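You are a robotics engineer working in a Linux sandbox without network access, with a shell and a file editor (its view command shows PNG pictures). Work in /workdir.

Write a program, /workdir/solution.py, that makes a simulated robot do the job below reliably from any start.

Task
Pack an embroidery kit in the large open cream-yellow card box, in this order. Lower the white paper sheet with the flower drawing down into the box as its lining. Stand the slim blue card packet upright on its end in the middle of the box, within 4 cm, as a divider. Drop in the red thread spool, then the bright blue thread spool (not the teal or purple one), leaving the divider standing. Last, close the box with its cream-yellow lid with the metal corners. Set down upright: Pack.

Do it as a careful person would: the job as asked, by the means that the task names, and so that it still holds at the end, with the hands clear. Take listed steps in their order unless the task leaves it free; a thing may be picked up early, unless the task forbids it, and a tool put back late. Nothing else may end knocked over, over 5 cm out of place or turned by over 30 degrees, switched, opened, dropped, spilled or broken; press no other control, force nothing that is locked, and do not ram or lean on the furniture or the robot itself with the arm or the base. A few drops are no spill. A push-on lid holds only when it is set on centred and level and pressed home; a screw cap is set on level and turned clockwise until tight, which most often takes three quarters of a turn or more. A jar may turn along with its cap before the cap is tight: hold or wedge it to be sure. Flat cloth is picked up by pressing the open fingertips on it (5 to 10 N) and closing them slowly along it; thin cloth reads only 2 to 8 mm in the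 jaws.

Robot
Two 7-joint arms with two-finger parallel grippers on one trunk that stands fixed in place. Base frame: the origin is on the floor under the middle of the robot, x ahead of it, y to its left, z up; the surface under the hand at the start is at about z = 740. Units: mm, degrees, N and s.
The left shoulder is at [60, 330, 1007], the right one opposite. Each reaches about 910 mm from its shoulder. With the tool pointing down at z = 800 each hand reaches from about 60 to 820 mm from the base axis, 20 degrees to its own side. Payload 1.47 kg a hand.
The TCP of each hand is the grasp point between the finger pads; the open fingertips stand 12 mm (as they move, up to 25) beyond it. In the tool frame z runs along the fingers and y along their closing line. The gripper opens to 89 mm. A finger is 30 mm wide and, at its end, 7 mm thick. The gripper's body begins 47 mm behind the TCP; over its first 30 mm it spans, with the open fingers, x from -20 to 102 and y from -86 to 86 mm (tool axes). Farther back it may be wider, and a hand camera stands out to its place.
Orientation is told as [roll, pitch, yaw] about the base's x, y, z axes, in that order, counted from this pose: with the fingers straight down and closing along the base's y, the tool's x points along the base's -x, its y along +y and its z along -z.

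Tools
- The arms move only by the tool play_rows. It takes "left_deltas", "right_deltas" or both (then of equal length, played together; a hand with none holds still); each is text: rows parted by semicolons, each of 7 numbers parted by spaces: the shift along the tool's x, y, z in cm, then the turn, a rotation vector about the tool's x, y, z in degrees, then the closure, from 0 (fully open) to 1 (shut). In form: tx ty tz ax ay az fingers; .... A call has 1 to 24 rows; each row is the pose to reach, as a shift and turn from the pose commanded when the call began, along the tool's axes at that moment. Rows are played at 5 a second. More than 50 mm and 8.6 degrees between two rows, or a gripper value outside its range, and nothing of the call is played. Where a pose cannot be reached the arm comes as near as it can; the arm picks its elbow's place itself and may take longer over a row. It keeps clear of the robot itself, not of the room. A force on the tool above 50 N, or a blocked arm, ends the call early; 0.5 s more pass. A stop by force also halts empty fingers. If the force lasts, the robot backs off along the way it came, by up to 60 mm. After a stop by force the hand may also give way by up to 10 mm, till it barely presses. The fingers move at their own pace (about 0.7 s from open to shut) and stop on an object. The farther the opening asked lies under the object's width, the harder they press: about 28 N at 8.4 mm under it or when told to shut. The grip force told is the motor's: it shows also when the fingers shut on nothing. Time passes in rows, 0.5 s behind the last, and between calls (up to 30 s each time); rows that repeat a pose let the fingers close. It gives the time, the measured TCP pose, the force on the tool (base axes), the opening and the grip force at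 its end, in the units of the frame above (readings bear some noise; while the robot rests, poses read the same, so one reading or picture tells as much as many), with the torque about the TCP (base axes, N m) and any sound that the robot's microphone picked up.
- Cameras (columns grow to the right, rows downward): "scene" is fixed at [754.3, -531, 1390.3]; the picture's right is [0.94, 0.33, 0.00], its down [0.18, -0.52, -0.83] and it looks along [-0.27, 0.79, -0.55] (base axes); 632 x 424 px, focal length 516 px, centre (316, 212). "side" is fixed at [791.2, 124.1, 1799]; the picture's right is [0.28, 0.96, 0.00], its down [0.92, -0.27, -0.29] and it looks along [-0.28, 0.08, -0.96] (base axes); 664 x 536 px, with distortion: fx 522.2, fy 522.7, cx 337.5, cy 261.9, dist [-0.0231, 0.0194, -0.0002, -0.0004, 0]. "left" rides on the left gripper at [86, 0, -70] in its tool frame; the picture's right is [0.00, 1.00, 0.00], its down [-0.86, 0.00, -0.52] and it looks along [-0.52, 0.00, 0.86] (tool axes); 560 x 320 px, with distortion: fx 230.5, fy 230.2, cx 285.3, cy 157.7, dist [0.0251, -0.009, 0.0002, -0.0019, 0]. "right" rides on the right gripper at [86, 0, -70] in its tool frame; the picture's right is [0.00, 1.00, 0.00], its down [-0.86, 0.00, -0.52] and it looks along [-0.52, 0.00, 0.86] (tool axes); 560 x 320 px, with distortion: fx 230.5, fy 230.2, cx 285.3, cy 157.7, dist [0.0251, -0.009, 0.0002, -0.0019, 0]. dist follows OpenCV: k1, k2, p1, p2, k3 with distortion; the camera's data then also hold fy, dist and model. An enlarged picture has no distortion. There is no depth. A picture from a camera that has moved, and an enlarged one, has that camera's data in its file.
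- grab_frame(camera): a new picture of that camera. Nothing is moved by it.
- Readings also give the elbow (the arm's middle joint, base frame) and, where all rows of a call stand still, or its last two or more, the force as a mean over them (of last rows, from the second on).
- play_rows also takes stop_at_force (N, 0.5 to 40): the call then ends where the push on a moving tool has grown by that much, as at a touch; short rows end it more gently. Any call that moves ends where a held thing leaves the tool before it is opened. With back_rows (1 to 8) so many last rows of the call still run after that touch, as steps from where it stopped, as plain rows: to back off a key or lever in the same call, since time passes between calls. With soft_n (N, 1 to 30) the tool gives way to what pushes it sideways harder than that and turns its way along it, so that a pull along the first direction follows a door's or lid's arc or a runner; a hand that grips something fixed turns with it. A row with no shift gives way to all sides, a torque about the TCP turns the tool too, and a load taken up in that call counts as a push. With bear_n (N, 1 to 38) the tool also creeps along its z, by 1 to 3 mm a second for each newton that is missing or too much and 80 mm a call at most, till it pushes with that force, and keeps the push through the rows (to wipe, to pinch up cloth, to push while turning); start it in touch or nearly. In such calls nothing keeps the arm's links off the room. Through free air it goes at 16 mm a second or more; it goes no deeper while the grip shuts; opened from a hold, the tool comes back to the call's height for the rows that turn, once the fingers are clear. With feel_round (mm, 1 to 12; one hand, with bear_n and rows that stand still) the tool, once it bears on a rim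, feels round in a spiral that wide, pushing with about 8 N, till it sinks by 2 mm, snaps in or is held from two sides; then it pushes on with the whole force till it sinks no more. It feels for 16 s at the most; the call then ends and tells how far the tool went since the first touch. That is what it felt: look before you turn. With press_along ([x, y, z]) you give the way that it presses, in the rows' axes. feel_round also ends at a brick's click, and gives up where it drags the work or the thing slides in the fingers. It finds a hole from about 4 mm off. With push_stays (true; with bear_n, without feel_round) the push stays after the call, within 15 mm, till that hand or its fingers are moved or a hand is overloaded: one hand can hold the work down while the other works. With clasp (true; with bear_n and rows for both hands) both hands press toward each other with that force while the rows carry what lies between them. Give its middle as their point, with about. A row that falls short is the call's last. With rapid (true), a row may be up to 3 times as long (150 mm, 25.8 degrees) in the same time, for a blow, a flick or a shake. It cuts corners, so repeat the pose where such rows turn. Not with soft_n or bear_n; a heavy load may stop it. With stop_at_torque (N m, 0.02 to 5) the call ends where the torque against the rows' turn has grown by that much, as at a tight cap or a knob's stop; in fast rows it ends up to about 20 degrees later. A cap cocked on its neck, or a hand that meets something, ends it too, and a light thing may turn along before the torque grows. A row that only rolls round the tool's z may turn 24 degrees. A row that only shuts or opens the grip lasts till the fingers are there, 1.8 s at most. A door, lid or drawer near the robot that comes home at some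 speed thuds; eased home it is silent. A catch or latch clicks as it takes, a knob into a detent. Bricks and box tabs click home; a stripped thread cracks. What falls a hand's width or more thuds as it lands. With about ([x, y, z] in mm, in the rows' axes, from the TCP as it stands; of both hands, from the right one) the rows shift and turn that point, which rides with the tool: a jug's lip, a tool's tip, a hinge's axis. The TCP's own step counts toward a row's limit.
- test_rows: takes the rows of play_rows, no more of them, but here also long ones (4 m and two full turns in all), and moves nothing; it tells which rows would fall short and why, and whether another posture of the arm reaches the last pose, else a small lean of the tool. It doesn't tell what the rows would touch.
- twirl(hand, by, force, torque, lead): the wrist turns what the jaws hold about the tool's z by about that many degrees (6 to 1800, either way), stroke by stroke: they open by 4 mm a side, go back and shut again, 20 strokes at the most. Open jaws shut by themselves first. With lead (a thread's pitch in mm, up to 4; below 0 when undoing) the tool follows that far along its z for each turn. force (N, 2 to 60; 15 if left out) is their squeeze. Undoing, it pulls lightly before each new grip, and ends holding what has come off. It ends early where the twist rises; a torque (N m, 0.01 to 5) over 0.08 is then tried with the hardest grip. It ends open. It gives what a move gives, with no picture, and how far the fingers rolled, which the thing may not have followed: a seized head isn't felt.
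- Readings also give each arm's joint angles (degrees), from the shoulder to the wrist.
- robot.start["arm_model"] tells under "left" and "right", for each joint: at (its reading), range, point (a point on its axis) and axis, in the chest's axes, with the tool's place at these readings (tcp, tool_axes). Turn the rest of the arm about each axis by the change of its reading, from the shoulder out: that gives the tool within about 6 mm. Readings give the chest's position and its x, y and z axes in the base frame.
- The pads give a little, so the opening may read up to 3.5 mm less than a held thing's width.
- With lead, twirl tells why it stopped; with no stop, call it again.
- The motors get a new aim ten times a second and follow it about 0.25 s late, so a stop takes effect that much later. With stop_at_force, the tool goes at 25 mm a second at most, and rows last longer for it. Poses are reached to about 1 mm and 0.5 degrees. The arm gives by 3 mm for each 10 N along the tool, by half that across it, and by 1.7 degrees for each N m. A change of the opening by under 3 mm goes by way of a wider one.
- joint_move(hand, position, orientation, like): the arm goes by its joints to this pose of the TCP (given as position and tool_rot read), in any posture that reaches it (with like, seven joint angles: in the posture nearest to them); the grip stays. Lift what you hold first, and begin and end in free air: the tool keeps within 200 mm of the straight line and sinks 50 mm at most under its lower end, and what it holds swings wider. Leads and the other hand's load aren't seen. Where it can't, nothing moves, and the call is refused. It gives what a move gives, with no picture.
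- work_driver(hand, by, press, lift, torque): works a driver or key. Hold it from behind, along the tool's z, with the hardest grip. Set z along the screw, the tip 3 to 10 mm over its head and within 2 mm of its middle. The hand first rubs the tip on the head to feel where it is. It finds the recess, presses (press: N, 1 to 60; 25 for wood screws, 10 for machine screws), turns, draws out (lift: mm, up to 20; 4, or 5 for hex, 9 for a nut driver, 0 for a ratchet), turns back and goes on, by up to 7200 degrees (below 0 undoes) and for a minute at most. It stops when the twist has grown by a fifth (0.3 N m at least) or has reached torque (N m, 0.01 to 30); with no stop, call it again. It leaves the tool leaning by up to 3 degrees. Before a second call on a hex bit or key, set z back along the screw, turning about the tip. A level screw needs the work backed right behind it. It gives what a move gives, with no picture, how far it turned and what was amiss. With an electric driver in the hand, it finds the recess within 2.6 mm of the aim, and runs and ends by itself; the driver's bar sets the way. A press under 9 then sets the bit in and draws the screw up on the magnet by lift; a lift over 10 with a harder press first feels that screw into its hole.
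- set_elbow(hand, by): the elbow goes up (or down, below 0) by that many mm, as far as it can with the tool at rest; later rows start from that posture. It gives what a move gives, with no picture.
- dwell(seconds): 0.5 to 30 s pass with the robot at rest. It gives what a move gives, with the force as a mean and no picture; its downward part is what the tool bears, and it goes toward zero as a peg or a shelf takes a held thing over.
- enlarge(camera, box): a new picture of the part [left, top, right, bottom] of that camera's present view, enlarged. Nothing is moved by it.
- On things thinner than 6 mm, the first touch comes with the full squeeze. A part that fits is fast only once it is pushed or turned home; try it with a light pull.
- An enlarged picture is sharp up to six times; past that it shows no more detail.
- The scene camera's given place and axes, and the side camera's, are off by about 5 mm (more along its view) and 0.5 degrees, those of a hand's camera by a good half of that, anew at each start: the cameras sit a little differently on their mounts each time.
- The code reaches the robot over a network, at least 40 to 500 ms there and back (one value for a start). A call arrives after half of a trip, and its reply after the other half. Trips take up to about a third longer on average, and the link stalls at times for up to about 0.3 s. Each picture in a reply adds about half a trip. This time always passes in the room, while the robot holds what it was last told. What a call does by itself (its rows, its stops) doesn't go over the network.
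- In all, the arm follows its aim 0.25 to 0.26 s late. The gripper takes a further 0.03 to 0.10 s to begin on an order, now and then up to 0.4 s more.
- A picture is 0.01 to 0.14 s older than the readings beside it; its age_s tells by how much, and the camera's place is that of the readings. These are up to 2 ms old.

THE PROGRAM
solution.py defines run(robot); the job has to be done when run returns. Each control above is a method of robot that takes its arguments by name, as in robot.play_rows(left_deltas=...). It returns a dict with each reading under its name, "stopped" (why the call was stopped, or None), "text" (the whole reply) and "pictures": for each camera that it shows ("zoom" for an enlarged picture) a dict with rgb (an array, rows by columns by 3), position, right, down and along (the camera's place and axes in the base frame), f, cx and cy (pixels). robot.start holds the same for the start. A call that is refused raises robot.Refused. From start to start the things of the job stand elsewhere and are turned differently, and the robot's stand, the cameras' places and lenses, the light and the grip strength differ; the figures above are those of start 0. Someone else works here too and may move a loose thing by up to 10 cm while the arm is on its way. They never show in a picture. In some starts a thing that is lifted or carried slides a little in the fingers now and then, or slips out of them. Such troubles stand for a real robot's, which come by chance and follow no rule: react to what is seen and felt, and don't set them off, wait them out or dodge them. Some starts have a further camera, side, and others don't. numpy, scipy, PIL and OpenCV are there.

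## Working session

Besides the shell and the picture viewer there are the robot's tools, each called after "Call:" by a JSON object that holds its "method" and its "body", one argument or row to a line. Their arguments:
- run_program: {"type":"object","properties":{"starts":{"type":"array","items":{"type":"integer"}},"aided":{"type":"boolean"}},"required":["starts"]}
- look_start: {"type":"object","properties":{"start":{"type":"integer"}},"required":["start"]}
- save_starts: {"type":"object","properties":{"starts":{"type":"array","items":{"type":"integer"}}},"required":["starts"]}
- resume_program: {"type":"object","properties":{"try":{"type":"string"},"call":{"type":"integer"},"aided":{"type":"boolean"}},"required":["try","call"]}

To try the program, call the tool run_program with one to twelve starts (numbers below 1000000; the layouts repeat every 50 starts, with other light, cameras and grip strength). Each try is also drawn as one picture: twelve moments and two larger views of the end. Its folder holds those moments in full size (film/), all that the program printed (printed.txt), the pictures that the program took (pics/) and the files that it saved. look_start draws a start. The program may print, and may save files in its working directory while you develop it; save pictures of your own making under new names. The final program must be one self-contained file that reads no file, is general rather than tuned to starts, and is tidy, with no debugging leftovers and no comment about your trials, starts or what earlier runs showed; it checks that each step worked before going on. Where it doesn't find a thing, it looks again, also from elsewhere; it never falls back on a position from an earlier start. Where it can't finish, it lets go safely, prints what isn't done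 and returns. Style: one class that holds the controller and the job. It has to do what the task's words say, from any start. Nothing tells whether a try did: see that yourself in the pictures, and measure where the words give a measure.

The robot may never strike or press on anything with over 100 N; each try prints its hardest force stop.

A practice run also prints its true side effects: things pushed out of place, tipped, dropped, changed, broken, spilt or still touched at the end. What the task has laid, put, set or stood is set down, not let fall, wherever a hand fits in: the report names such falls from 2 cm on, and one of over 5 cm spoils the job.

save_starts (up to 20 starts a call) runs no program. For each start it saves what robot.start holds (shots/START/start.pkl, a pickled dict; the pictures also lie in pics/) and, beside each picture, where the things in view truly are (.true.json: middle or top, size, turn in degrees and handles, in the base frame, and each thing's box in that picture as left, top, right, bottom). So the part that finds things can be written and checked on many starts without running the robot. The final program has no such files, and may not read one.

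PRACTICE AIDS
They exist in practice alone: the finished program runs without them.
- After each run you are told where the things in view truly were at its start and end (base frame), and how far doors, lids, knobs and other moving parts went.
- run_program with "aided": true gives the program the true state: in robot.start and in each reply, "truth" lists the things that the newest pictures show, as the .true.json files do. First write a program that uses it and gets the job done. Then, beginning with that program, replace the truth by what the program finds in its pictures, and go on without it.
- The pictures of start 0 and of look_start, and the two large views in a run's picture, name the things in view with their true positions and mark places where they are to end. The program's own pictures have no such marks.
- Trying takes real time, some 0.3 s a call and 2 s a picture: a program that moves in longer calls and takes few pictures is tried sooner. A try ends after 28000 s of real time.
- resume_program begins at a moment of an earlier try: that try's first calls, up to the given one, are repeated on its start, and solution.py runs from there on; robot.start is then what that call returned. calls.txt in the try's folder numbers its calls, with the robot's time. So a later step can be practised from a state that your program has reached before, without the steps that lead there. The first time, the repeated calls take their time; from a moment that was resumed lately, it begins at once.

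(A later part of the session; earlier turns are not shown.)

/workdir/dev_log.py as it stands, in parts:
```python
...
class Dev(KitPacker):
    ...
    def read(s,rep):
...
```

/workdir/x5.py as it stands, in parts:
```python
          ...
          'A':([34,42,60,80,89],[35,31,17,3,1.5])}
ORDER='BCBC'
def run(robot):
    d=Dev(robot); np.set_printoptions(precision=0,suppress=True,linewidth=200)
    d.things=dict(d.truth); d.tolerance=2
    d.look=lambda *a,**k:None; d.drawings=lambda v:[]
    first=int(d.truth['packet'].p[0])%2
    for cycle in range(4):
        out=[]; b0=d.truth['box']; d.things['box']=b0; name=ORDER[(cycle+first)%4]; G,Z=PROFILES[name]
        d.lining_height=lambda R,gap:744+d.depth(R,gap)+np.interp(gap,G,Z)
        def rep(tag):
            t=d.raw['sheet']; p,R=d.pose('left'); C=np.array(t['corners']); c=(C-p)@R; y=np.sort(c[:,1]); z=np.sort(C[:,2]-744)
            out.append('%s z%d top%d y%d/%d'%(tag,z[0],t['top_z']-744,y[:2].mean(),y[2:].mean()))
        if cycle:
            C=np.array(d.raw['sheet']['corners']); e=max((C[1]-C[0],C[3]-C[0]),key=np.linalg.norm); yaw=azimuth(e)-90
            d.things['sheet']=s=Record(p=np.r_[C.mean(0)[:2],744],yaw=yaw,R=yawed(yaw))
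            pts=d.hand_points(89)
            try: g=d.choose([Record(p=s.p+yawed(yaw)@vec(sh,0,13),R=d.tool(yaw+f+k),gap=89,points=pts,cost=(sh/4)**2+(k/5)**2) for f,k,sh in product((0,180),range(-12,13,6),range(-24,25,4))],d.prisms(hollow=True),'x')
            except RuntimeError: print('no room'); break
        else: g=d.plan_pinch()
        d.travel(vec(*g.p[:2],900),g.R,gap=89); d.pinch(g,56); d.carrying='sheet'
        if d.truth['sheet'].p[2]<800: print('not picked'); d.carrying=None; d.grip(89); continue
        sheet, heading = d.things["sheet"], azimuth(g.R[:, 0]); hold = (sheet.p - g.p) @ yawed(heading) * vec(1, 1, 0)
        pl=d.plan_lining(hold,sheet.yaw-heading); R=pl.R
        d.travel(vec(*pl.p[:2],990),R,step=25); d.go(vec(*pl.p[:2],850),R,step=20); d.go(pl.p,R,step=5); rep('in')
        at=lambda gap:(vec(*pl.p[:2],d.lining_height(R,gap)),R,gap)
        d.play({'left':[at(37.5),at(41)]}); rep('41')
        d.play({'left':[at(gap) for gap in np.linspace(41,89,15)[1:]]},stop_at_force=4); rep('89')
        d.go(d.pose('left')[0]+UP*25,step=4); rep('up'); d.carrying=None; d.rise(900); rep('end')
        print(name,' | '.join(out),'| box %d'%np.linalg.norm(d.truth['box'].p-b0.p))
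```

Call:
{"method": "run_program", "body": {
  "starts": [32,18,28,7,1,21],
  "aided": true
}}

```text
start 32: the program ran to its end; ended at 138 s after 59 calls; force stops 0; side effects: none; picture: runs/032_start32/film.png
truly, at the start (base frame, mm): pattern sheet middle [430.0, 300.0, 740.0]; cream storage box middle [661.0, 222.0, 802.0], turned 175.0 degrees; bead pack middle [573.0, 502.0, 795.0], turned -92.0 degrees; cream storage box top [661.0, 222.0, 744.0], turned 175.0 degrees; thread spool middle [400.0, 450.0, 755.0], turned -105.0 degrees; thread spool middle [400.0, 530.0, 755.0], turned -105.0 degrees; cream storage box lid middle [380.0, 0.0, 835.0], turned 0.0 degrees; archive box lid middle [380.0, 0.0, 806.0], turned 0.0 degrees; archive box middle [380.0, 0.0, 778.0], turned 0.0 degrees; lint roller middle [560.0, 710.0, 766.0], turned -85.0 degrees
truly, at the end (base frame, mm): pattern sheet middle [653.0, 212.0, 743.0]; cream storage box middle [662.0, 220.0, 802.0], turned 176.0 degrees; bead pack middle [573.0, 502.0, 795.0], turned -92.0 degrees; cream storage box top [662.0, 220.0, 744.0], turned 176.0 degrees; thread spool middle [400.0, 450.0, 755.0], turned -105.0 degrees; thread spool middle [400.0, 530.0, 755.0], turned -105.0 degrees; cream storage box lid middle [380.0, 0.0, 835.0], turned 0.0 degrees; archive box lid middle [380.0, 0.0, 806.0], turned 0.0 degrees; teal iron dial middle [946.0, 102.0, 830.0], turned to 0.0 degrees (shut 0.0, open 270.0); thread spool middle [920.0, 300.0, 768.0], turned -90.0 degrees; bobbin middle [875.0, 355.0, 746.0], turned -90.0 degrees; archive box middle [380.0, 0.0, 778.0], turned 0.0 degrees; teal iron middle [946.0, 102.0, 824.0], turned 82.0 degrees; bobbin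 middle [865.0, 400.0, 746.0], turned -90.0 degrees; thread spool middle [940.0, 355.0, 768.0], turned -90.0 degrees; embroidery hoop middle [773.0, 502.0, 744.0], turned 40.0 degrees
truly, parts that move: teal iron dial turns from 0 (shut) to 270 (open) degrees: 0 at the start, 0 to 0 on the way, 0 at the end
C in z7 top77 y-25/25 | 41 z7 top72 y-35/35 | 89 z0 top9 y-63/82 | up z0 top9 y-63/82 | end z0 top9 y-63/82 | box 0
B in z6 top82 y-25/25 | 41 z5 top75 y-36/37 | 89 z0 top12 y-72/74 | up z0 top12 y-73/73 | end z0 top12 y-71/74 | box 1
C in z3 top86 y-29/38 | 41 z0 top84 y-43/46 | 89 z-4 top10 y-63/81 | up z-4 top10 y-63/81 | end z-4 top10 y-61/83 | box 1
not picked

start 18: the program ran to its end; ended at 180 s after 54 calls; force stops 1, the hardest at 447 N; side effects: none; picture: runs/032_start18/film.png
truly, at the start (base frame, mm): pattern sheet middle [430.0, 300.0, 740.0]; cream storage box middle [697.0, 152.0, 802.0], turned -86.0 degrees; bead pack middle [313.0, 512.0, 795.0], turned -2.0 degrees; cream storage box top [697.0, 152.0, 744.0], turned -86.0 degrees; thread spool middle [400.0, 450.0, 755.0], turned -105.0 degrees; thread spool middle [400.0, 530.0, 755.0], turned -105.0 degrees; cream storage box lid middle [380.0, 0.0, 835.0], turned 0.0 degrees; archive box lid middle [380.0, 0.0, 806.0], turned 0.0 degrees; lint roller middle [560.0, 710.0, 766.0], turned -85.0 degrees; archive box middle [380.0, 0.0, 778.0], turned 0.0 degrees
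truly, at the end (base frame, mm): pattern sheet middle [705.0, 159.0, 746.0]; cream storage box middle [706.0, 146.0, 802.0], turned -84.0 degrees; bead pack middle [313.0, 512.0, 795.0], turned -2.0 degrees; cream storage box top [706.0, 146.0, 744.0], turned -84.0 degrees; thread spool middle [400.0, 450.0, 755.0], turned -105.0 degrees; thread spool middle [400.0, 530.0, 755.0], turned -105.0 degrees; cream storage box lid middle [380.0, 0.0, 835.0], turned 0.0 degrees; teal iron dial middle [946.0, 102.0, 830.0], turned to 0.0 degrees (shut 0.0, open 270.0); teal iron middle [946.0, 102.0, 824.0], turned 82.0 degrees; thread spool middle [920.0, 300.0, 768.0], turned -90.0 degrees; teal iron rest middle [945.0, 100.0, 746.0], turned -90.0 degrees; bobbin middle [875.0, 355.0, 746.0], turned -90.0 degrees; archive box lid middle [380.0, 0.0, 806.0], turned 0.0 degrees; bobbin middle [865.0, 400.0, 746.0], turned -90.0 degrees; thread spool middle [940.0, 355.0, 768.0], turned -90.0 degrees; thread spool middle [925.0, 410.0, 768.0], turned -90.0 degrees
truly, parts that move: teal iron dial turns from 0 (shut) to 270 (open) degrees: 0 at the start, 0 to 0 on the way, 0 at the end
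C in z15 top82 y-20/26 | 41 z3 top76 y-30/34 | 89 z0 top10 y-77/69 | up z0 top10 y-77/69 | end z0 top10 y-76/70 | box 0
B in z8 top78 y-25/25 | 41 z6 top73 y-35/37 | 89 z-4 top11 y-54/89 | up z-4 top11 y-53/90 | end z-4 top11 y-53/90 | box 5
not picked
not picked

start 28: the program ran to its end; ended at 170 s after 53 calls; force stops 1, the hardest at 50 N; side effects: none; picture: runs/032_start28/film.png
truly, at the start (base frame, mm): pattern sheet middle [380.0, 250.0, 740.0]; cream storage box middle [640.0, 170.0, 802.0], turned 0.0 degrees; bead pack middle [269.0, 490.0, 795.0], turned -36.0 degrees; cream storage box top [640.0, 170.0, 744.0], turned 0.0 degrees; thread spool middle [350.0, 400.0, 755.0], turned -105.0 degrees; thread spool middle [350.0, 480.0, 755.0], turned -105.0 degrees; cream storage box lid middle [330.0, -50.0, 835.0], turned 0.0 degrees; archive box lid middle [330.0, -50.0, 806.0], turned 0.0 degrees; lint roller middle [510.0, 660.0, 766.0], turned -85.0 degrees; sponge middle [600.0, 610.0, 756.0]; archive box middle [330.0, -50.0, 778.0], turned 0.0 degrees
truly, at the end (base frame, mm): pattern sheet middle [610.0, 179.0, 751.0]; cream storage box middle [638.0, 166.0, 802.0], turned 1.0 degrees; bead pack middle [269.0, 490.0, 795.0], turned -36.0 degrees; cream storage box top [638.0, 166.0, 744.0], turned 1.0 degrees; thread spool middle [350.0, 400.0, 755.0], turned -105.0 degrees; thread spool middle [350.0, 480.0, 755.0], turned -105.0 degrees; cream storage box lid middle [330.0, -50.0, 835.0], turned 0.0 degrees; bobbin middle [825.0, 305.0, 746.0], turned -90.0 degrees; thread spool middle [870.0, 250.0, 768.0], turned -90.0 degrees; teal iron dial middle [896.0, 52.0, 830.0], turned to 0.0 degrees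 (shut 0.0, open 270.0); bobbin middle [815.0, 350.0, 746.0], turned -90.0 degrees; teal iron middle [896.0, 52.0, 824.0], turned 82.0 degrees; archive box lid middle [330.0, -50.0, 806.0], turned 0.0 degrees; thread spool middle [890.0, 305.0, 768.0], turned -90.0 degrees; embroidery hoop middle [723.0, 453.0, 744.0], turned 40.0 degrees; thread spool middle [875.0, 360.0, 768.0], turned -90.0 degrees
truly, parts that move: teal iron dial turns from 0 (shut) to 270 (open) degrees: 0 at the start, 0 to 0 on the way, 0 at the end
C in z11 top81 y-36/26 | 41 z9 top77 y-43/33 | 89 z0 top12 y-79/67 | up z0 top12 y-78/68 | end z0 top12 y-78/68 | box 0
B in z8 top82 y-27/27 | 41 z4 top75 y-35/36 | 89 z2 top22 y-76/62 | up z0 top21 y-75/63 | end z0 top21 y-76/61 | box 5
not picked
not picked

start 7: the program ran to its end; ended at 102 s after 47 calls; force stops 0; side effects: none; picture: runs/032_start7/film.png
truly, at the start (base frame, mm): pattern sheet middle [480.0, 250.0, 740.0]; cream storage box middle [740.0, 170.0, 802.0], turned 0.0 degrees; bead pack middle [561.0, 188.0, 795.0], turned -39.0 degrees; cream storage box top [740.0, 170.0, 744.0], turned 0.0 degrees; thread spool middle [450.0, 400.0, 755.0], turned -105.0 degrees; thread spool middle [450.0, 480.0, 755.0], turned -105.0 degrees; cream storage box lid middle [430.0, -50.0, 835.0], turned 0.0 degrees; archive box lid middle [430.0, -50.0, 806.0], turned 0.0 degrees; archive box middle [430.0, -50.0, 778.0], turned 0.0 degrees
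truly, at the end (base frame, mm): pattern sheet middle [724.0, 188.0, 751.0]; cream storage box middle [738.0, 176.0, 802.0], turned -2.0 degrees; bead pack middle [562.0, 188.0, 795.0], turned -40.0 degrees; cream storage box top [738.0, 176.0, 744.0], turned -2.0 degrees; thread spool middle [450.0, 400.0, 755.0], turned -105.0 degrees; thread spool middle [450.0, 480.0, 755.0], turned -105.0 degrees; cream storage box lid middle [430.0, -50.0, 835.0], turned 0.0 degrees; archive box lid middle [430.0, -50.0, 806.0], turned 0.0 degrees; archive box middle [430.0, -50.0, 778.0], turned 0.0 degrees; teal iron dial middle [996.0, 52.0, 830.0], turned to 0.0 degrees (shut 0.0, open 270.0); thread spool middle [970.0, 250.0, 768.0], turned -90.0 degrees; bobbin middle [925.0, 305.0, 746.0], turned -90.0 degrees; teal iron middle [996.0, 52.0, 824.0], turned 82.0 degrees; bobbin middle [915.0, 350.0, 746.0], turned -90.0 degrees; thread spool middle [990.0, 305.0, 768.0], turned -90.0 degrees; thread spool middle [975.0, 360.0, 768.0], turned -90.0 degrees
truly, parts that move: teal iron dial turns from 0 (shut) to 270 (open) degrees: 0 at the start, 0 to 0 on the way, 0 at the end
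C in z12 top83 y-23/18 | 41 z6 top75 y-32/28 | 89 z-4 top7 y-65/79 | up z-4 top7 y-65/79 | end z-4 top7 y-64/80 | box 2
not picked
not picked
not picked

start 1: the program ran to its end; ended at 149 s after 67 calls; force stops 0; side effects: none; picture: runs/032_start1/film.png
truly, at the start (base frame, mm): pattern sheet middle [480.0, 250.0, 740.0]; cream storage box middle [729.0, 134.0, 802.0], turned 13.0 degrees; bead pack middle [428.0, 536.0, 795.0], turned 161.0 degrees; cream storage box top [729.0, 134.0, 744.0], turned 13.0 degrees; thread spool middle [450.0, 400.0, 755.0], turned -105.0 degrees; thread spool middle [450.0, 480.0, 755.0], turned -105.0 degrees; cream storage box lid middle [430.0, -50.0, 835.0], turned 0.0 degrees; archive box lid middle [430.0, -50.0, 806.0], turned 0.0 degrees; archive box middle [430.0, -50.0, 778.0], turned 0.0 degrees
truly, at the end (base frame, mm): pattern sheet middle [738.0, 183.0, 751.0]; cream storage box middle [735.0, 126.0, 802.0], turned 13.0 degrees; bead pack middle [428.0, 536.0, 795.0], turned 161.0 degrees; cream storage box top [735.0, 126.0, 744.0], turned 13.0 degrees; thread spool middle [450.0, 400.0, 755.0], turned -105.0 degrees; thread spool middle [450.0, 480.0, 755.0], turned -105.0 degrees; cream storage box lid middle [430.0, -50.0, 835.0], turned 0.0 degrees; archive box lid middle [430.0, -50.0, 806.0], turned 0.0 degrees; teal iron dial middle [996.0, 52.0, 830.0], turned to 0.0 degrees (shut 0.0, open 270.0); teal iron middle [996.0, 52.0, 824.0], turned 82.0 degrees; thread spool middle [970.0, 250.0, 768.0], turned -90.0 degrees; bobbin middle [925.0, 305.0, 746.0], turned -90.0 degrees; teal iron rest middle [995.0, 50.0, 746.0], turned -90.0 degrees; bobbin middle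 [915.0, 350.0, 746.0], turned -90.0 degrees; archive box middle [430.0, -50.0, 778.0], turned 0.0 degrees; thread spool middle [990.0, 305.0, 768.0], turned -90.0 degrees
truly, parts that move: teal iron dial turns from 0 (shut) to 270 (open) degrees: 0 at the start, 0 to 0 on the way, 0 at the end
B in z18 top88 y-21/22 | 41 z0 top83 y-35/36 | 89 z0 top9 y-66/79 | up z0 top9 y-65/80 | end z0 top9 y-64/82 | box 2
C in z8 top79 y-26/28 | 41 z8 top73 y-37/38 | 89 z0 top16 y-69/76 | up z0 top16 y-69/76 | end z0 top16 y-69/76 | box 2
B in z0 top87 y-50/48 | 41 z0 top80 y-57/53 | 89 z3 top14 y-79/56 | up z2 top20 y-80/55 | end z2 top20 y-84/52 | box 5
C in z0 top28 y-119/10 | 41 z0 top28 y-119/11 | 89 z0 top25 y-121/9 | up z0 top27 y-120/9 | end z0 top27 y-118/11 | box 0

start 21: the program ran to its end; ended at 112 s after 49 calls; force stops 0; side effects: none; picture: runs/032_start21/film.png
truly, at the start (base frame, mm): pattern sheet middle [380.0, 250.0, 740.0]; cream storage box middle [625.0, 132.0, 802.0], turned -169.0 degrees; bead pack middle [401.0, 616.0, 795.0], turned 103.0 degrees; cream storage box top [625.0, 132.0, 744.0], turned -169.0 degrees; thread spool middle [350.0, 400.0, 755.0], turned -105.0 degrees; thread spool middle [350.0, 480.0, 755.0], turned -105.0 degrees; cream storage box lid middle [330.0, -50.0, 835.0], turned 0.0 degrees; archive box lid middle [330.0, -50.0, 806.0], turned 0.0 degrees; archive box middle [330.0, -50.0, 778.0], turned 0.0 degrees; lint roller middle [510.0, 660.0, 766.0], turned -85.0 degrees; sponge middle [600.0, 610.0, 756.0]
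truly, at the end (base frame, mm): pattern sheet middle [619.0, 147.0, 752.0]; cream storage box middle [624.0, 144.0, 802.0], turned -168.0 degrees; bead pack middle [401.0, 616.0, 795.0], turned 103.0 degrees; cream storage box top [624.0, 144.0, 744.0], turned -168.0 degrees; thread spool middle [350.0, 400.0, 755.0], turned -105.0 degrees; thread spool middle [350.0, 480.0, 755.0], turned -105.0 degrees; cream storage box lid middle [330.0, -50.0, 835.0], turned 0.0 degrees; archive box lid middle [330.0, -50.0, 806.0], turned 0.0 degrees; teal iron dial middle [896.0, 52.0, 830.0], turned to 0.0 degrees (shut 0.0, open 270.0); teal iron middle [896.0, 52.0, 824.0], turned 82.0 degrees; archive box middle [330.0, -50.0, 778.0], turned 0.0 degrees; thread spool middle [870.0, 250.0, 768.0], turned -90.0 degrees; bobbin middle [825.0, 305.0, 746.0], turned -90.0 degrees; bobbin middle [815.0, 350.0, 746.0], turned -90.0 degrees; teal iron rest middle [895.0, 50.0, 746.0], turned -90.0 degrees; thread spool middle [890.0, 305.0, 768.0], turned -90.0 degrees
truly, parts that move: teal iron dial turns from 0 (shut) to 270 (open) degrees: 0 at the start, 0 to 0 on the way, 0 at the end
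C in z4 top87 y-25/27 | 41 z0 top80 y-37/37 | 89 z0 top13 y-80/63 | up z0 top13 y-80/64 | end z0 top13 y-81/63 | box 1
not picked
not picked
not picked
```

```bash
cd /workdir && for r in runs/030_*; do echo -n "${r:5} "; awk '/pinch 56/{f=1} /lined/{exit} f&&/TRUE box/{print}' $r/log.txt | wc -l; done | tr '\n' ' '
python - <<'EOF'
s=open('x5.py').read()
s=s.replace("ORDER='BCBC'","PROFILES['D']=([34,41,45,60,80,89],[41,34,28,16,3,1.5])\nORDER='DDDD'").replace("range(4):","range(1):")
open('x6.py','w').write(s)
EOF
cat src/*.py dev_log.py x6.py > solution.py
```

```text
030_start18 0 030_start19 0 030_start21 0 030_start22 0 030_start24 0 030_start25 0 030_start26 0 030_start27 0 030_start28 0 030_start29 0 030_start31 0 030_start32 1 
```

Call:
{"method": "run_program", "body": {
  "starts": [32,18,28,7,1,21,25,33,34,35,36,37],
  "aided": true
}}

```text
start 32: the program ran to its end; ended at 44 s after 18 calls; force stops 1, the hardest at 76 N; side effects: cream box was pushed out of place; cream box is still touched; pattern sheet is still touched; picture: runs/033_start32/film.png
truly, at the start (base frame, mm): pattern sheet middle [430.0, 300.0, 740.0]; cream storage box middle [661.0, 222.0, 802.0], turned 175.0 degrees; bead pack middle [573.0, 502.0, 795.0], turned -92.0 degrees; cream storage box top [661.0, 222.0, 744.0], turned 175.0 degrees; thread spool middle [400.0, 450.0, 755.0], turned -105.0 degrees; thread spool middle [400.0, 530.0, 755.0], turned -105.0 degrees; cream storage box lid middle [380.0, 0.0, 835.0], turned 0.0 degrees; archive box lid middle [380.0, 0.0, 806.0], turned 0.0 degrees; archive box middle [380.0, 0.0, 778.0], turned 0.0 degrees; lint roller middle [560.0, 710.0, 766.0], turned -85.0 degrees
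truly, at the end (base frame, mm): pattern sheet middle [635.0, 171.0, 894.0]; cream storage box middle [655.0, 207.0, 887.0], turned 175.0 degrees; bead pack middle [573.0, 502.0, 795.0], turned -92.0 degrees; cream storage box top [646.0, 175.0, 839.0], turned 175.0 degrees; thread spool middle [400.0, 450.0, 755.0], turned -105.0 degrees; thread spool middle [400.0, 530.0, 755.0], turned -105.0 degrees; cream storage box lid middle [380.0, 0.0, 835.0], turned 0.0 degrees; archive box lid middle [379.0, -1.0, 806.0], turned 0.0 degrees; archive box middle [380.0, 0.0, 778.0], turned 0.0 degrees; teal iron dial middle [946.0, 102.0, 830.0], turned to 0.0 degrees (shut 0.0, open 270.0); teal iron middle [946.0, 102.0, 824.0], turned 82.0 degrees; thread spool middle [920.0, 300.0, 768.0], turned -90.0 degrees; bobbin middle [875.0, 355.0, 746.0], turned -90.0 degrees; teal iron rest middle [945.0, 100.0, 746.0], turned -90.0 degrees; bobbin middle [865.0, 400.0, 746.0], turned -90.0 degrees; thread spool middle [940.0, 355.0, 768.0], turned -90.0 degrees
truly, parts that move: teal iron dial turns from 0 (shut) to 270 (open) degrees: 0 at the start, 0 to 0 on the way, 0 at the end
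D in z0 top75 y-28/26 | 41 z0 top70 y-37/37 | 89 z0 top34 y-76/42 | up z26 top76 y-71/48 | end z125 top175 y-70/47 | box 86

start 18: the program ran to its end; ended at 41 s after 17 calls; force stops 0; side effects: none; picture: runs/033_start18/film.png
truly, at the start (base frame, mm): pattern sheet middle [430.0, 300.0, 740.0]; cream storage box middle [697.0, 152.0, 802.0], turned -86.0 degrees; bead pack middle [313.0, 512.0, 795.0], turned -2.0 degrees; cream storage box top [697.0, 152.0, 744.0], turned -86.0 degrees; thread spool middle [400.0, 450.0, 755.0], turned -105.0 degrees; thread spool middle [400.0, 530.0, 755.0], turned -105.0 degrees; cream storage box lid middle [380.0, 0.0, 835.0], turned 0.0 degrees; archive box lid middle [380.0, 0.0, 806.0], turned 0.0 degrees; lint roller middle [560.0, 710.0, 766.0], turned -85.0 degrees; archive box middle [380.0, 0.0, 778.0], turned 0.0 degrees
truly, at the end (base frame, mm): pattern sheet middle [695.0, 160.0, 747.0]; cream storage box middle [697.0, 152.0, 802.0], turned -85.0 degrees; bead pack middle [313.0, 512.0, 795.0], turned -2.0 degrees; cream storage box top [697.0, 152.0, 744.0], turned -85.0 degrees; thread spool middle [400.0, 450.0, 755.0], turned -105.0 degrees; thread spool middle [400.0, 530.0, 755.0], turned -105.0 degrees; cream storage box lid middle [380.0, 0.0, 835.0], turned 0.0 degrees; teal iron dial middle [946.0, 102.0, 830.0], turned to 0.0 degrees (shut 0.0, open 270.0); teal iron middle [946.0, 102.0, 824.0], turned 82.0 degrees; thread spool middle [920.0, 300.0, 768.0], turned -90.0 degrees; teal iron rest middle [945.0, 100.0, 746.0], turned -90.0 degrees; bobbin middle [875.0, 355.0, 746.0], turned -90.0 degrees; bobbin middle [865.0, 400.0, 746.0], turned -90.0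 degrees; thread spool middle [940.0, 355.0, 768.0], turned -90.0 degrees; thread spool middle [925.0, 410.0, 768.0], turned -90.0 degrees; thread spool middle [995.0, 330.0, 768.0], turned -90.0 degrees
truly, parts that move: teal iron dial turns from 0 (shut) to 270 (open) degrees: 0 at the start, 0 to 0 on the way, 0 at the end
D in z9 top79 y-20/26 | 41 z1 top69 y-31/33 | 89 z0 top6 y-71/75 | up z0 top9 y-72/74 | end z0 top9 y-70/76 | box 0

start 28: the program ran to its end; ended at 41 s after 17 calls; force stops 0; side effects: none; picture: runs/033_start28/film.png
truly, at the start (base frame, mm): pattern sheet middle [380.0, 250.0, 740.0]; cream storage box middle [640.0, 170.0, 802.0], turned 0.0 degrees; bead pack middle [269.0, 490.0, 795.0], turned -36.0 degrees; cream storage box top [640.0, 170.0, 744.0], turned 0.0 degrees; thread spool middle [350.0, 400.0, 755.0], turned -105.0 degrees; thread spool middle [350.0, 480.0, 755.0], turned -105.0 degrees; cream storage box lid middle [330.0, -50.0, 835.0], turned 0.0 degrees; archive box lid middle [330.0, -50.0, 806.0], turned 0.0 degrees; lint roller middle [510.0, 660.0, 766.0], turned -85.0 degrees; sponge middle [600.0, 610.0, 756.0]; archive box middle [330.0, -50.0, 778.0], turned 0.0 degrees
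truly, at the end (base frame, mm): pattern sheet middle [631.0, 171.0, 746.0]; cream storage box middle [640.0, 170.0, 802.0], turned 0.0 degrees; bead pack middle [269.0, 490.0, 795.0], turned -36.0 degrees; cream storage box top [640.0, 170.0, 744.0], turned 0.0 degrees; thread spool middle [350.0, 400.0, 755.0], turned -105.0 degrees; thread spool middle [350.0, 480.0, 755.0], turned -105.0 degrees; cream storage box lid middle [330.0, -50.0, 835.0], turned 0.0 degrees; bobbin middle [825.0, 305.0, 746.0], turned -90.0 degrees; thread spool middle [870.0, 250.0, 768.0], turned -90.0 degrees; teal iron dial middle [896.0, 52.0, 830.0], turned to 0.0 degrees (shut 0.0, open 270.0); bobbin middle [815.0, 350.0, 746.0], turned -90.0 degrees; teal iron middle [896.0, 52.0, 824.0], turned 82.0 degrees; thread spool middle [890.0, 305.0, 768.0], turned -90.0 degrees; teal iron rest middle [895.0, 50.0, 746.0], turned -90.0 degrees; embroidery hoop middle [723.0, 453.0, 744.0], turned 40.0 degrees; thread spool middle [875.0, 360.0, 768.0], turned -90.0 degrees
truly, parts that move: teal iron dial turns from 0 (shut) to 270 (open) degrees: 0 at the start, 0 to 0 on the way, 0 at the end
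D in z2 top76 y-25/26 | 41 z0 top69 y-36/36 | 89 z0 top6 y-75/71 | up z0 top7 y-75/71 | end z0 top7 y-74/72 | box 0

start 7: the program ran to its end; ended at 40 s after 17 calls; force stops 0; side effects: none; picture: runs/033_start7/film.png
truly, at the start (base frame, mm): pattern sheet middle [480.0, 250.0, 740.0]; cream storage box middle [740.0, 170.0, 802.0], turned 0.0 degrees; bead pack middle [561.0, 188.0, 795.0], turned -39.0 degrees; cream storage box top [740.0, 170.0, 744.0], turned 0.0 degrees; thread spool middle [450.0, 400.0, 755.0], turned -105.0 degrees; thread spool middle [450.0, 480.0, 755.0], turned -105.0 degrees; cream storage box lid middle [430.0, -50.0, 835.0], turned 0.0 degrees; archive box lid middle [430.0, -50.0, 806.0], turned 0.0 degrees; archive box middle [430.0, -50.0, 778.0], turned 0.0 degrees
truly, at the end (base frame, mm): pattern sheet middle [731.0, 171.0, 746.0]; cream storage box middle [740.0, 170.0, 802.0], turned 0.0 degrees; bead pack middle [561.0, 188.0, 795.0], turned -39.0 degrees; cream storage box top [740.0, 170.0, 744.0], turned 0.0 degrees; thread spool middle [450.0, 400.0, 755.0], turned -105.0 degrees; thread spool middle [450.0, 480.0, 755.0], turned -105.0 degrees; cream storage box lid middle [430.0, -50.0, 835.0], turned 0.0 degrees; archive box lid middle [430.0, -50.0, 806.0], turned 0.0 degrees; bobbin middle [925.0, 305.0, 746.0], turned -90.0 degrees; thread spool middle [970.0, 250.0, 768.0], turned -90.0 degrees; teal iron dial middle [996.0, 52.0, 830.0], turned to 0.0 degrees (shut 0.0, open 270.0); bobbin middle [915.0, 350.0, 746.0], turned -90.0 degrees; teal iron middle [996.0, 52.0, 824.0], turned 82.0 degrees; archive box middle [430.0, -50.0, 778.0], turned 0.0 degrees;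 thread spool middle [990.0, 305.0, 768.0], turned -90.0 degrees; teal iron rest middle [995.0, 50.0, 746.0], turned -90.0 degrees
truly, parts that move: teal iron dial turns from 0 (shut) to 270 (open) degrees: 0 at the start, 0 to 0 on the way, 0 at the end
D in z2 top79 y-25/25 | 41 z0 top69 y-38/38 | 89 z0 top6 y-74/72 | up z0 top8 y-73/72 | end z0 top8 y-73/72 | box 0

start 1: the program ran to its end; ended at 44 s after 19 calls; force stops 0; side effects: none; picture: runs/033_start1/film.png
truly, at the start (base frame, mm): pattern sheet middle [480.0, 250.0, 740.0]; cream storage box middle [729.0, 134.0, 802.0], turned 13.0 degrees; bead pack middle [428.0, 536.0, 795.0], turned 161.0 degrees; cream storage box top [729.0, 134.0, 744.0], turned 13.0 degrees; thread spool middle [450.0, 400.0, 755.0], turned -105.0 degrees; thread spool middle [450.0, 480.0, 755.0], turned -105.0 degrees; cream storage box lid middle [430.0, -50.0, 835.0], turned 0.0 degrees; archive box lid middle [430.0, -50.0, 806.0], turned 0.0 degrees; archive box middle [430.0, -50.0, 778.0], turned 0.0 degrees
truly, at the end (base frame, mm): pattern sheet middle [721.0, 135.0, 746.0]; cream storage box middle [729.0, 134.0, 802.0], turned 13.0 degrees; bead pack middle [428.0, 536.0, 795.0], turned 161.0 degrees; cream storage box top [729.0, 134.0, 744.0], turned 13.0 degrees; thread spool middle [450.0, 400.0, 755.0], turned -105.0 degrees; thread spool middle [450.0, 480.0, 755.0], turned -105.0 degrees; cream storage box lid middle [430.0, -50.0, 835.0], turned 0.0 degrees; archive box lid middle [430.0, -50.0, 806.0], turned 0.0 degrees; teal iron dial middle [996.0, 52.0, 830.0], turned to 0.0 degrees (shut 0.0, open 270.0); teal iron middle [996.0, 52.0, 824.0], turned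 82.0 degrees; thread spool middle [970.0, 250.0, 768.0], turned -90.0 degrees; bobbin middle [925.0, 305.0, 746.0], turned -90.0 degrees; teal iron rest middle [995.0, 50.0, 746.0], turned -90.0 degrees; bobbin middle [915.0, 350.0, 746.0], turned -90.0 degrees; archive box middle [430.0, -50.0, 778.0], turned 0.0 degrees; thread spool middle [990.0, 305.0, 768.0], turned -90.0 degrees
truly, parts that move: teal iron dial turns from 0 (shut) to 270 (open) degrees: 0 at the start, 0 to 0 on the way, 0 at the end
D in z0 top79 y-39/35 | 41 z0 top70 y-50/45 | 89 z0 top8 y-75/71 | up z0 top10 y-75/71 | end z0 top10 y-74/73 | box 0

start 21: the program ran to its end; ended at 49 s after 19 calls; force stops 0; side effects: none; picture: runs/033_start21/film.png
truly, at the start (base frame, mm): pattern sheet middle [380.0, 250.0, 740.0]; cream storage box middle [625.0, 132.0, 802.0], turned -169.0 degrees; bead pack middle [401.0, 616.0, 795.0], turned 103.0 degrees; cream storage box top [625.0, 132.0, 744.0], turned -169.0 degrees; thread spool middle [350.0, 400.0, 755.0], turned -105.0 degrees; thread spool middle [350.0, 480.0, 755.0], turned -105.0 degrees; cream storage box lid middle [330.0, -50.0, 835.0], turned 0.0 degrees; archive box lid middle [330.0, -50.0, 806.0], turned 0.0 degrees; archive box middle [330.0, -50.0, 778.0], turned 0.0 degrees; lint roller middle [510.0, 660.0, 766.0], turned -85.0 degrees; sponge middle [600.0, 610.0, 756.0]
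truly, at the end (base frame, mm): pattern sheet middle [619.0, 125.0, 746.0]; cream storage box middle [625.0, 131.0, 802.0], turned -169.0 degrees; bead pack middle [401.0, 616.0, 795.0], turned 103.0 degrees; cream storage box top [625.0, 131.0, 744.0], turned -169.0 degrees; thread spool middle [350.0, 400.0, 755.0], turned -105.0 degrees; thread spool middle [350.0, 480.0, 755.0], turned -105.0 degrees; cream storage box lid middle [330.0, -50.0, 835.0], turned 0.0 degrees; teal iron dial middle [896.0, 52.0, 830.0], turned to 0.0 degrees (shut 0.0, open 270.0); archive box lid middle [330.0, -50.0, 806.0], turned 0.0 degrees; teal iron middle [896.0, 52.0, 824.0], turned 82.0 degrees; thread spool middle [870.0, 250.0, 768.0], turned -90.0 degrees; bobbin middle [825.0, 305.0, 746.0], turned -90.0 degrees; teal iron rest middle [895.0, 50.0, 746.0], turned -90.0 degrees; bobbin middle [815.0, 350.0, 746.0], turned -90.0 degrees; thread spool middle [890.0, 305.0, 768.0], turned -90.0 degrees; archive box middle [330.0, -50.0, 778.0], turned 0.0 degrees
truly, parts that move: teal iron dial turns from 0 (shut) to 270 (open) degrees: 0 at the start, 0 to 0 on the way, 0 at the end
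D in z0 top78 y-31/27 | 41 z0 top68 y-42/37 | 89 z0 top8 y-67/79 | up z0 top9 y-68/79 | end z0 top9 y-67/79 | box 1

start 25: the program ran to its end; ended at 51 s after 19 calls; force stops 0; side effects: none; picture: runs/033_start25/film.png
truly, at the start (base frame, mm): pattern sheet middle [380.0, 300.0, 740.0]; cream storage box middle [631.0, 185.0, 802.0], turned 85.0 degrees; bead pack middle [465.0, 464.0, 795.0], turned -135.0 degrees; cream storage box top [631.0, 185.0, 744.0], turned 85.0 degrees; thread spool middle [350.0, 450.0, 755.0], turned -105.0 degrees; thread spool middle [350.0, 530.0, 755.0], turned -105.0 degrees; cream storage box lid middle [330.0, 0.0, 835.0], turned 0.0 degrees; archive box lid middle [330.0, 0.0, 806.0], turned 0.0 degrees; lint roller middle [510.0, 710.0, 766.0], turned -85.0 degrees; archive box middle [330.0, 0.0, 778.0], turned 0.0 degrees
truly, at the end (base frame, mm): pattern sheet middle [626.0, 182.0, 750.0]; cream storage box middle [631.0, 186.0, 802.0], turned 84.0 degrees; bead pack middle [465.0, 464.0, 795.0], turned -135.0 degrees; cream storage box top [631.0, 186.0, 744.0], turned 84.0 degrees; thread spool middle [350.0, 450.0, 755.0], turned -105.0 degrees; thread spool middle [350.0, 530.0, 755.0], turned -105.0 degrees; cream storage box lid middle [330.0, 0.0, 835.0], turned 0.0 degrees; teal iron dial middle [896.0, 102.0, 830.0], turned to 0.0 degrees (shut 0.0, open 270.0); teal iron middle [896.0, 102.0, 824.0], turned 82.0 degrees; thread spool middle [870.0, 300.0, 768.0], turned -90.0 degrees; bobbin middle [825.0, 355.0, 746.0], turned -90.0 degrees; teal iron rest middle [895.0, 100.0, 746.0], turned -90.0 degrees; bobbin middle [815.0, 400.0, 746.0], turned -90.0 degrees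; thread spool middle [890.0, 355.0, 768.0], turned -90.0 degrees; archive box lid middle [330.0, 0.0, 806.0], turned 0.0 degrees; thread spool middle [875.0, 410.0, 768.0], turned -90.0 degrees
truly, parts that move: teal iron dial turns from 0 (shut) to 270 (open) degrees: 0 at the start, 0 to 0 on the way, 0 at the end
D in z1 top70 y-25/29 | 41 z0 top65 y-37/36 | 89 z2 top24 y-76/68 | up z5 top33 y-75/68 | end z5 top33 y-73/71 | box 1

start 33: the program ran to its end; ended at 41 s after 17 calls; force stops 0; side effects: none; picture: runs/033_start33/film.png
truly, at the start (base frame, mm): pattern sheet middle [430.0, 250.0, 740.0]; cream storage box middle [690.0, 121.0, 802.0], turned -97.0 degrees; bead pack middle [601.0, 440.0, 795.0], turned 35.0 degrees; cream storage box top [690.0, 121.0, 744.0], turned -97.0 degrees; thread spool middle [400.0, 400.0, 755.0], turned -105.0 degrees; thread spool middle [400.0, 480.0, 755.0], turned -105.0 degrees; cream storage box lid middle [380.0, -50.0, 835.0], turned 0.0 degrees; archive box lid middle [380.0, -50.0, 806.0], turned 0.0 degrees; archive box middle [380.0, -50.0, 778.0], turned 0.0 degrees
truly, at the end (base frame, mm): pattern sheet middle [690.0, 130.0, 746.0]; cream storage box middle [690.0, 121.0, 802.0], turned -97.0 degrees; bead pack middle [601.0, 440.0, 795.0], turned 35.0 degrees; cream storage box top [690.0, 121.0, 744.0], turned -97.0 degrees; thread spool middle [400.0, 400.0, 755.0], turned -105.0 degrees; thread spool middle [400.0, 480.0, 755.0], turned -105.0 degrees; cream storage box lid middle [380.0, -50.0, 835.0], turned 0.0 degrees; teal iron dial middle [946.0, 52.0, 830.0], turned to 0.0 degrees (shut 0.0, open 270.0); archive box lid middle [380.0, -50.0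, 806.0], turned 0.0 degrees; teal iron middle [946.0, 52.0, 824.0], turned 82.0 degrees; thread spool middle [920.0, 250.0, 768.0], turned -90.0 degrees; bobbin middle [875.0, 305.0, 746.0], turned -90.0 degrees; teal iron rest middle [945.0, 50.0, 746.0], turned -90.0 degrees; bobbin middle [865.0, 350.0, 746.0], turned -90.0 degrees; thread spool middle [940.0, 305.0, 768.0], turned -90.0 degrees; archive box middle [380.0, -50.0, 778.0], turned 0.0 degrees
truly, parts that move: teal iron dial turns from 0 (shut) to 270 (open) degrees: 0 at the start, 0 to 0 on the way, 0 at the end
D in z1 top78 y-26/25 | 41 z0 top69 y-36/40 | 89 z0 top6 y-71/75 | up z0 top8 y-72/75 | end z0 top8 y-68/79 | box 0

start 34: the program ran to its end; ended at 40 s after 17 calls; force stops 0; side effects: none; picture: runs/033_start34/film.png
truly, at the start (base frame, mm): pattern sheet middle [380.0, 300.0, 740.0]; cream storage box middle [666.0, 186.0, 802.0], turned -176.0 degrees; bead pack middle [438.0, 657.0, 795.0], turned 4.0 degrees; cream storage box top [666.0, 186.0, 744.0], turned -176.0 degrees; thread spool middle [350.0, 450.0, 755.0], turned -105.0 degrees; thread spool middle [350.0, 530.0, 755.0], turned -105.0 degrees; cream storage box lid middle [330.0, 0.0, 835.0], turned 0.0 degrees; archive box lid middle [330.0, 0.0, 806.0], turned 0.0 degrees; archive box middle [330.0, 0.0, 778.0], turned 0.0 degrees
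truly, at the end (base frame, mm): pattern sheet middle [659.0, 196.0, 746.0]; cream storage box middle [667.0, 187.0, 802.0], turned -176.0 degrees; bead pack middle [438.0, 657.0, 795.0], turned 4.0 degrees; cream storage box top [667.0, 187.0, 744.0], turned -176.0 degrees; thread spool middle [350.0, 450.0, 755.0], turned -105.0 degrees; thread spool middle [350.0, 530.0, 755.0], turned -105.0 degrees; cream storage box lid middle [330.0, 0.0, 835.0], turned 0.0 degrees; teal iron dial middle [896.0, 102.0, 830.0], turned to 0.0 degrees (shut 0.0, open 270.0); teal iron middle [896.0, 102.0, 824.0], turned 82.0 degrees; thread spool middle [870.0, 300.0, 768.0], turned -90.0 degrees; bobbin middle [825.0, 355.0, 746.0], turned -90.0 degrees; teal iron rest middle [895.0, 100.0, 746.0], turned -90.0 degrees; bobbin middle [815.0, 400.0, 746.0], turned -90.0 degrees; thread spool middle [890.0, 355.0, 768.0], turned -90.0 degrees; thread spool middle [875.0, 410.0, 768.0], turned -90.0 degrees; thread spool middle [945.0, 330.0, 768.0], turned -90.0 degrees
truly, parts that move: teal iron dial turns from 0 (shut) to 270 (open) degrees: 0 at the start, 0 to 0 on the way, 0 at the end
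D in z0 top76 y-24/24 | 41 z0 top64 y-38/40 | 89 z0 top8 y-84/62 | up z0 top9 y-83/62 | end z0 top9 y-84/61 | box 1

start 35: the program ran to its end; ended at 53 s after 18 calls; force stops 0; side effects: none; picture: runs/033_start35/film.png
truly, at the start (base frame, mm): pattern sheet middle [380.0, 250.0, 740.0]; cream storage box middle [611.0, 161.0, 802.0], turned 4.0 degrees; bead pack middle [432.0, 576.0, 795.0], turned 69.0 degrees; cream storage box top [611.0, 161.0, 744.0], turned 4.0 degrees; thread spool middle [350.0, 400.0, 755.0], turned -105.0 degrees; thread spool middle [350.0, 480.0, 755.0], turned -105.0 degrees; cream storage box lid middle [330.0, -50.0, 835.0], turned 0.0 degrees; archive box lid middle [330.0, -50.0, 806.0], turned 0.0 degrees; archive box middle [330.0, -50.0, 778.0], turned 0.0 degrees; lint roller middle [510.0, 660.0, 766.0], turned -85.0 degrees
truly, at the end (base frame, mm): pattern sheet middle [607.0, 158.0, 746.0]; cream storage box middle [612.0, 159.0, 802.0], turned 4.0 degrees; bead pack middle [432.0, 576.0, 795.0], turned 69.0 degrees; cream storage box top [612.0, 159.0, 744.0], turned 4.0 degrees; thread spool middle [350.0, 400.0, 755.0], turned -105.0 degrees; thread spool middle [350.0, 480.0, 755.0], turned -105.0 degrees; cream storage box lid middle [330.0, -50.0, 835.0], turned 0.0 degrees; bobbin middle [825.0, 305.0, 746.0], turned -90.0 degrees; thread spool middle [870.0, 250.0, 768.0], turned -90.0 degrees; teal iron dial middle [896.0, 52.0, 830.0], turned to 0.0 degrees (shut 0.0, open 270.0); bobbin middle [815.0, 350.0, 746.0], turned -90.0 degrees; archive box lid middle [330.0, -50.0, 806.0], turned 0.0 degrees; teal iron middle [896.0, 52.0, 824.0], turned 82.0 degrees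; thread spool middle [890.0, 305.0, 768.0], turned -90.0 degrees; teal iron rest middle [895.0, 50.0, 746.0], turned -90.0 degrees; embroidery hoop middle [723.0, 453.0, 744.0], turned 40.0 degrees
truly, parts that move: teal iron dial turns from 0 (shut) to 270 (open) degrees: 0 at the start, 0 to 0 on the way, 0 at the end
D in z0 top76 y-34/32 | 41 z0 top72 y-37/34 | 89 z0 top10 y-70/76 | up z0 top10 y-70/76 | end z0 top10 y-71/76 | box 2

start 36: the program ran to its end; ended at 44 s after 17 calls; force stops 0; side effects: none; picture: runs/033_start36/film.png
truly, at the start (base frame, mm): pattern sheet middle [480.0, 250.0, 740.0]; cream storage box middle [722.0, 145.0, 802.0], turned 179.0 degrees; bead pack middle [542.0, 538.0, 795.0], turned -124.0 degrees; cream storage box top [722.0, 145.0, 744.0], turned 179.0 degrees; thread spool middle [450.0, 400.0, 755.0], turned -105.0 degrees; thread spool middle [450.0, 480.0, 755.0], turned -105.0 degrees; cream storage box lid middle [430.0, -50.0, 835.0], turned 0.0 degrees; archive box lid middle [430.0, -50.0, 806.0], turned 0.0 degrees; archive box middle [430.0, -50.0, 778.0], turned 0.0 degrees
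truly, at the end (base frame, mm): pattern sheet middle [716.0, 141.0, 747.0]; cream storage box middle [722.0, 145.0, 802.0], turned 179.0 degrees; bead pack middle [542.0, 538.0, 795.0], turned -124.0 degrees; cream storage box top [722.0, 145.0, 744.0], turned 179.0 degrees; thread spool middle [450.0, 400.0, 755.0], turned -105.0 degrees; thread spool middle [450.0, 480.0, 755.0], turned -105.0 degrees; cream storage box lid middle [430.0, -50.0, 835.0], turned 0.0 degrees; teal iron dial middle [996.0, 52.0, 830.0], turned to 0.0 degrees (shut 0.0, open 270.0); bobbin middle [925.0, 305.0, 746.0], turned -90.0 degrees; thread spool middle [970.0, 250.0, 768.0], turned -90.0 degrees; teal iron middle [996.0, 52.0, 824.0], turned 82.0 degrees; bobbin middle [915.0, 350.0, 746.0], turned -90.0 degrees; teal iron rest middle [995.0, 50.0, 746.0], turned -90.0 degrees; thread spool middle [990.0, 305.0, 768.0], turned -90.0 degrees; archive box lid middle [430.0, -50.0, 806.0], turned 0.0 degrees; embroidery hoop middle [823.0, 452.0, 744.0], turned 40.0 degrees
truly, parts that move: teal iron dial turns from 0 (shut) to 270 (open) degrees: 0 at the start, 0 to 0 on the way, 0 at the end
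D in z1 top74 y-25/23 | 41 z0 top65 y-36/36 | 89 z0 top8 y-70/76 | up z0 top9 y-70/76 | end z0 top9 y-69/77 | box 0

start 37: the program ran to its end; ended at 42 s after 17 calls; force stops 0; side effects: none; picture: runs/033_start37/film.png
truly, at the start (base frame, mm): pattern sheet middle [380.0, 300.0, 740.0]; cream storage box middle [655.0, 189.0, 802.0], turned 166.0 degrees; bead pack middle [533.0, 474.0, 795.0], turned 121.0 degrees; cream storage box top [655.0, 189.0, 744.0], turned 166.0 degrees; thread spool middle [350.0, 450.0, 755.0], turned -105.0 degrees; thread spool middle [350.0, 530.0, 755.0], turned -105.0 degrees; cream storage box lid middle [330.0, 0.0, 835.0], turned 0.0 degrees; archive box lid middle [330.0, 0.0, 806.0], turned 0.0 degrees; archive box middle [330.0, 0.0, 778.0], turned 0.0 degrees; lint roller middle [510.0, 710.0, 766.0], turned -85.0 degrees
truly, at the end (base frame, mm): pattern sheet middle [649.0, 192.0, 746.0]; cream storage box middle [655.0, 189.0, 802.0], turned 166.0 degrees; bead pack middle [533.0, 474.0, 795.0], turned 121.0 degrees; cream storage box top [655.0, 189.0, 744.0], turned 166.0 degrees; thread spool middle [350.0, 450.0, 755.0], turned -105.0 degrees; thread spool middle [350.0, 530.0, 755.0], turned -105.0 degrees; cream storage box lid middle [330.0, 0.0, 835.0], turned 0.0 degrees; teal iron dial middle [896.0, 102.0, 830.0], turned to 0.0 degrees (shut 0.0, open 270.0); thread spool middle [870.0, 300.0, 768.0], turned -90.0 degrees; teal iron middle [896.0, 102.0, 824.0], turned 82.0 degrees; bobbin middle [825.0, 355.0, 746.0], turned -90.0 degrees; teal iron rest middle [895.0, 100.0, 746.0], turned -90.0 degrees; bobbin middle [815.0, 400.0, 746.0], turned -90.0 degrees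; thread spool middle [890.0, 355.0, 768.0], turned -90.0 degrees; archive box lid middle [330.0, 0.0, 806.0], turned 0.0 degrees; thread spool middle [875.0, 410.0, 768.0], turned -90.0 degrees
truly, parts that move: teal iron dial turns from 0 (shut) to 270 (open) degrees: 0 at the start, 0 to 0 on the way, 0 at the end
D in z0 top76 y-25/24 | 41 z0 top71 y-35/36 | 89 z0 top8 y-73/73 | up z0 top9 y-74/72 | end z0 top9 y-75/71 | box 0
```

```bash
cd /workdir && cat runs/033_start32/log.txt | cut -c1-200 | tail -22; cat runs/033_start32/calls.txt | cut -c1-160 | tail -8; grep -h "plan lower" runs/033_*/log.txt | cut -c40-140; ls runs/033_start32/film
```

```text
   0.0 #0    TRUE red spool [400. 450. 755.] 24 tilt 90
   0.0 #0    TRUE blue spool [400. 530. 755.] 24 tilt 90
   0.0 #0  plan pinch the sheet [426.  299.5 753. ] head 4 lean 0 gap 89.0 cost 1.11 room 15.02 cpu 0.01
  17.2 #6   stop stopped in row 5 (left hand): the force on the tool changed by as much [426.2 298.9 753.3] [ 0.5 -0.3  0.4] open 88.9
  21.7 #8    TRUE sheet [432. 301. 740.] 4.36 tilt 31.0
  24.7 #9    TRUE sheet [426.8 299.5 771. ] 4.46 tilt 81.0
  27.1 #10    TRUE sheet [426.5 299.2 923. ] 4.16 tilt 81.0
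  27.1 #10 pinch 56 True
  27.1 #10  plan lower the sheet into the box [647.1 223.2 757.7] head -5 lean 0 gap None cost 0.51 room 16.0 cpu 0.01
  30.1 #11    TRUE sheet [648.2 223.2 922. ] 85.1 tilt 81.0
  32.2 #12    TRUE sheet [646.5 222.8 783. ] 85.72 tilt 82.0
  34.9 #13    TRUE sheet [650.  224.2 744. ] 84.76 tilt 75.0
  36.0 #14    TRUE sheet [649.5 222.8 744. ] 84.63 tilt 70.0
  38.7 #15    TRUE sheet [634.8 175.5 744. ] 87.82 tilt 34.0
  38.7 #15    TRUE box [646. 177. 802.] 175.0 tilt 0
  38.7 #15   stop stopped in row 10 (left hand): the force on the tool passed its limit  [625.4 160.7 775.1] [-1.5 -3.3  1.2] open 54.6
  40.9 #16    TRUE sheet [635.5 182.2 766. ] -2.63 tilt 50.0
  40.9 #16    TRUE box [647. 191. 822.] 176.0 tilt 8
  42.5 #17    TRUE sheet [634.5 170.5 770. ] -2.89 tilt 50.0
  42.5 #17    TRUE box [644. 179. 824.] 176.0 tilt 9
  43.9 #18    TRUE sheet [634.2 170.2 869. ] -2.01 tilt 50.0
  43.9 #18    TRUE box [654. 208. 887.] 175.0 tilt 34
11 30.1 s play_rows
12 32.2 s play_rows
13 34.9 s play_rows
14 36.0 s play_rows
15 38.7 s play_rows
16 40.9 s play_rows
17 42.5 s play_rows
18 43.9 s play_rows
he box [719.3 131.8 759. ] head 13 lean 5 gap None cost 1.56 room 17.91 cpu 0.02
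he box [696.3 162.  759. ] head -86 lean 5 gap None cost 1.2 room 17.91 cpu 0.03
he box [615.2 130.1 759. ] head 11 lean 5 gap None cost 1.56 room 17.91 cpu 0.04
he box [630.1 175.  759. ] head 85 lean 5 gap None cost 1.56 room 17.91 cpu 0.05
he box [630. 170. 759.] head 0 lean 5 gap None cost 1.2 room 17.91 cpu 0.02
he box [647.1 223.2 757.7] head -5 lean 0 gap None cost 0.51 room 16.0 cpu 0.01
he box [691.2 130.9 759. ] head -97 lean 5 gap None cost 1.2 room 17.91 cpu 0.04
he box [656.  185.3 759. ] head 4 lean 5 gap None cost 1.2 room 17.91 cpu 0.03
he box [601.  160.3 759. ] head 4 lean 5 gap None cost 1.56 room 17.91 cpu 0.04
he box [712.  145.2 759. ] head -1 lean 5 gap None cost 1.2 room 17.91 cpu 0.02
he box [645.3 191.4 759. ] head -14 lean 5 gap None cost 1.2 room 17.91 cpu 0.02
he box [730. 170. 759.] head 0 lean 5 gap None cost 1.2 room 17.91 cpu 0.02
00_0s.png
01_6s.png
02_6s.png
03_14s.png
04_22s.png
05_27s.png
06_27s.png
07_32s.png
08_39s.png
09_44s.png
10_44s.png
11_44s.png
```

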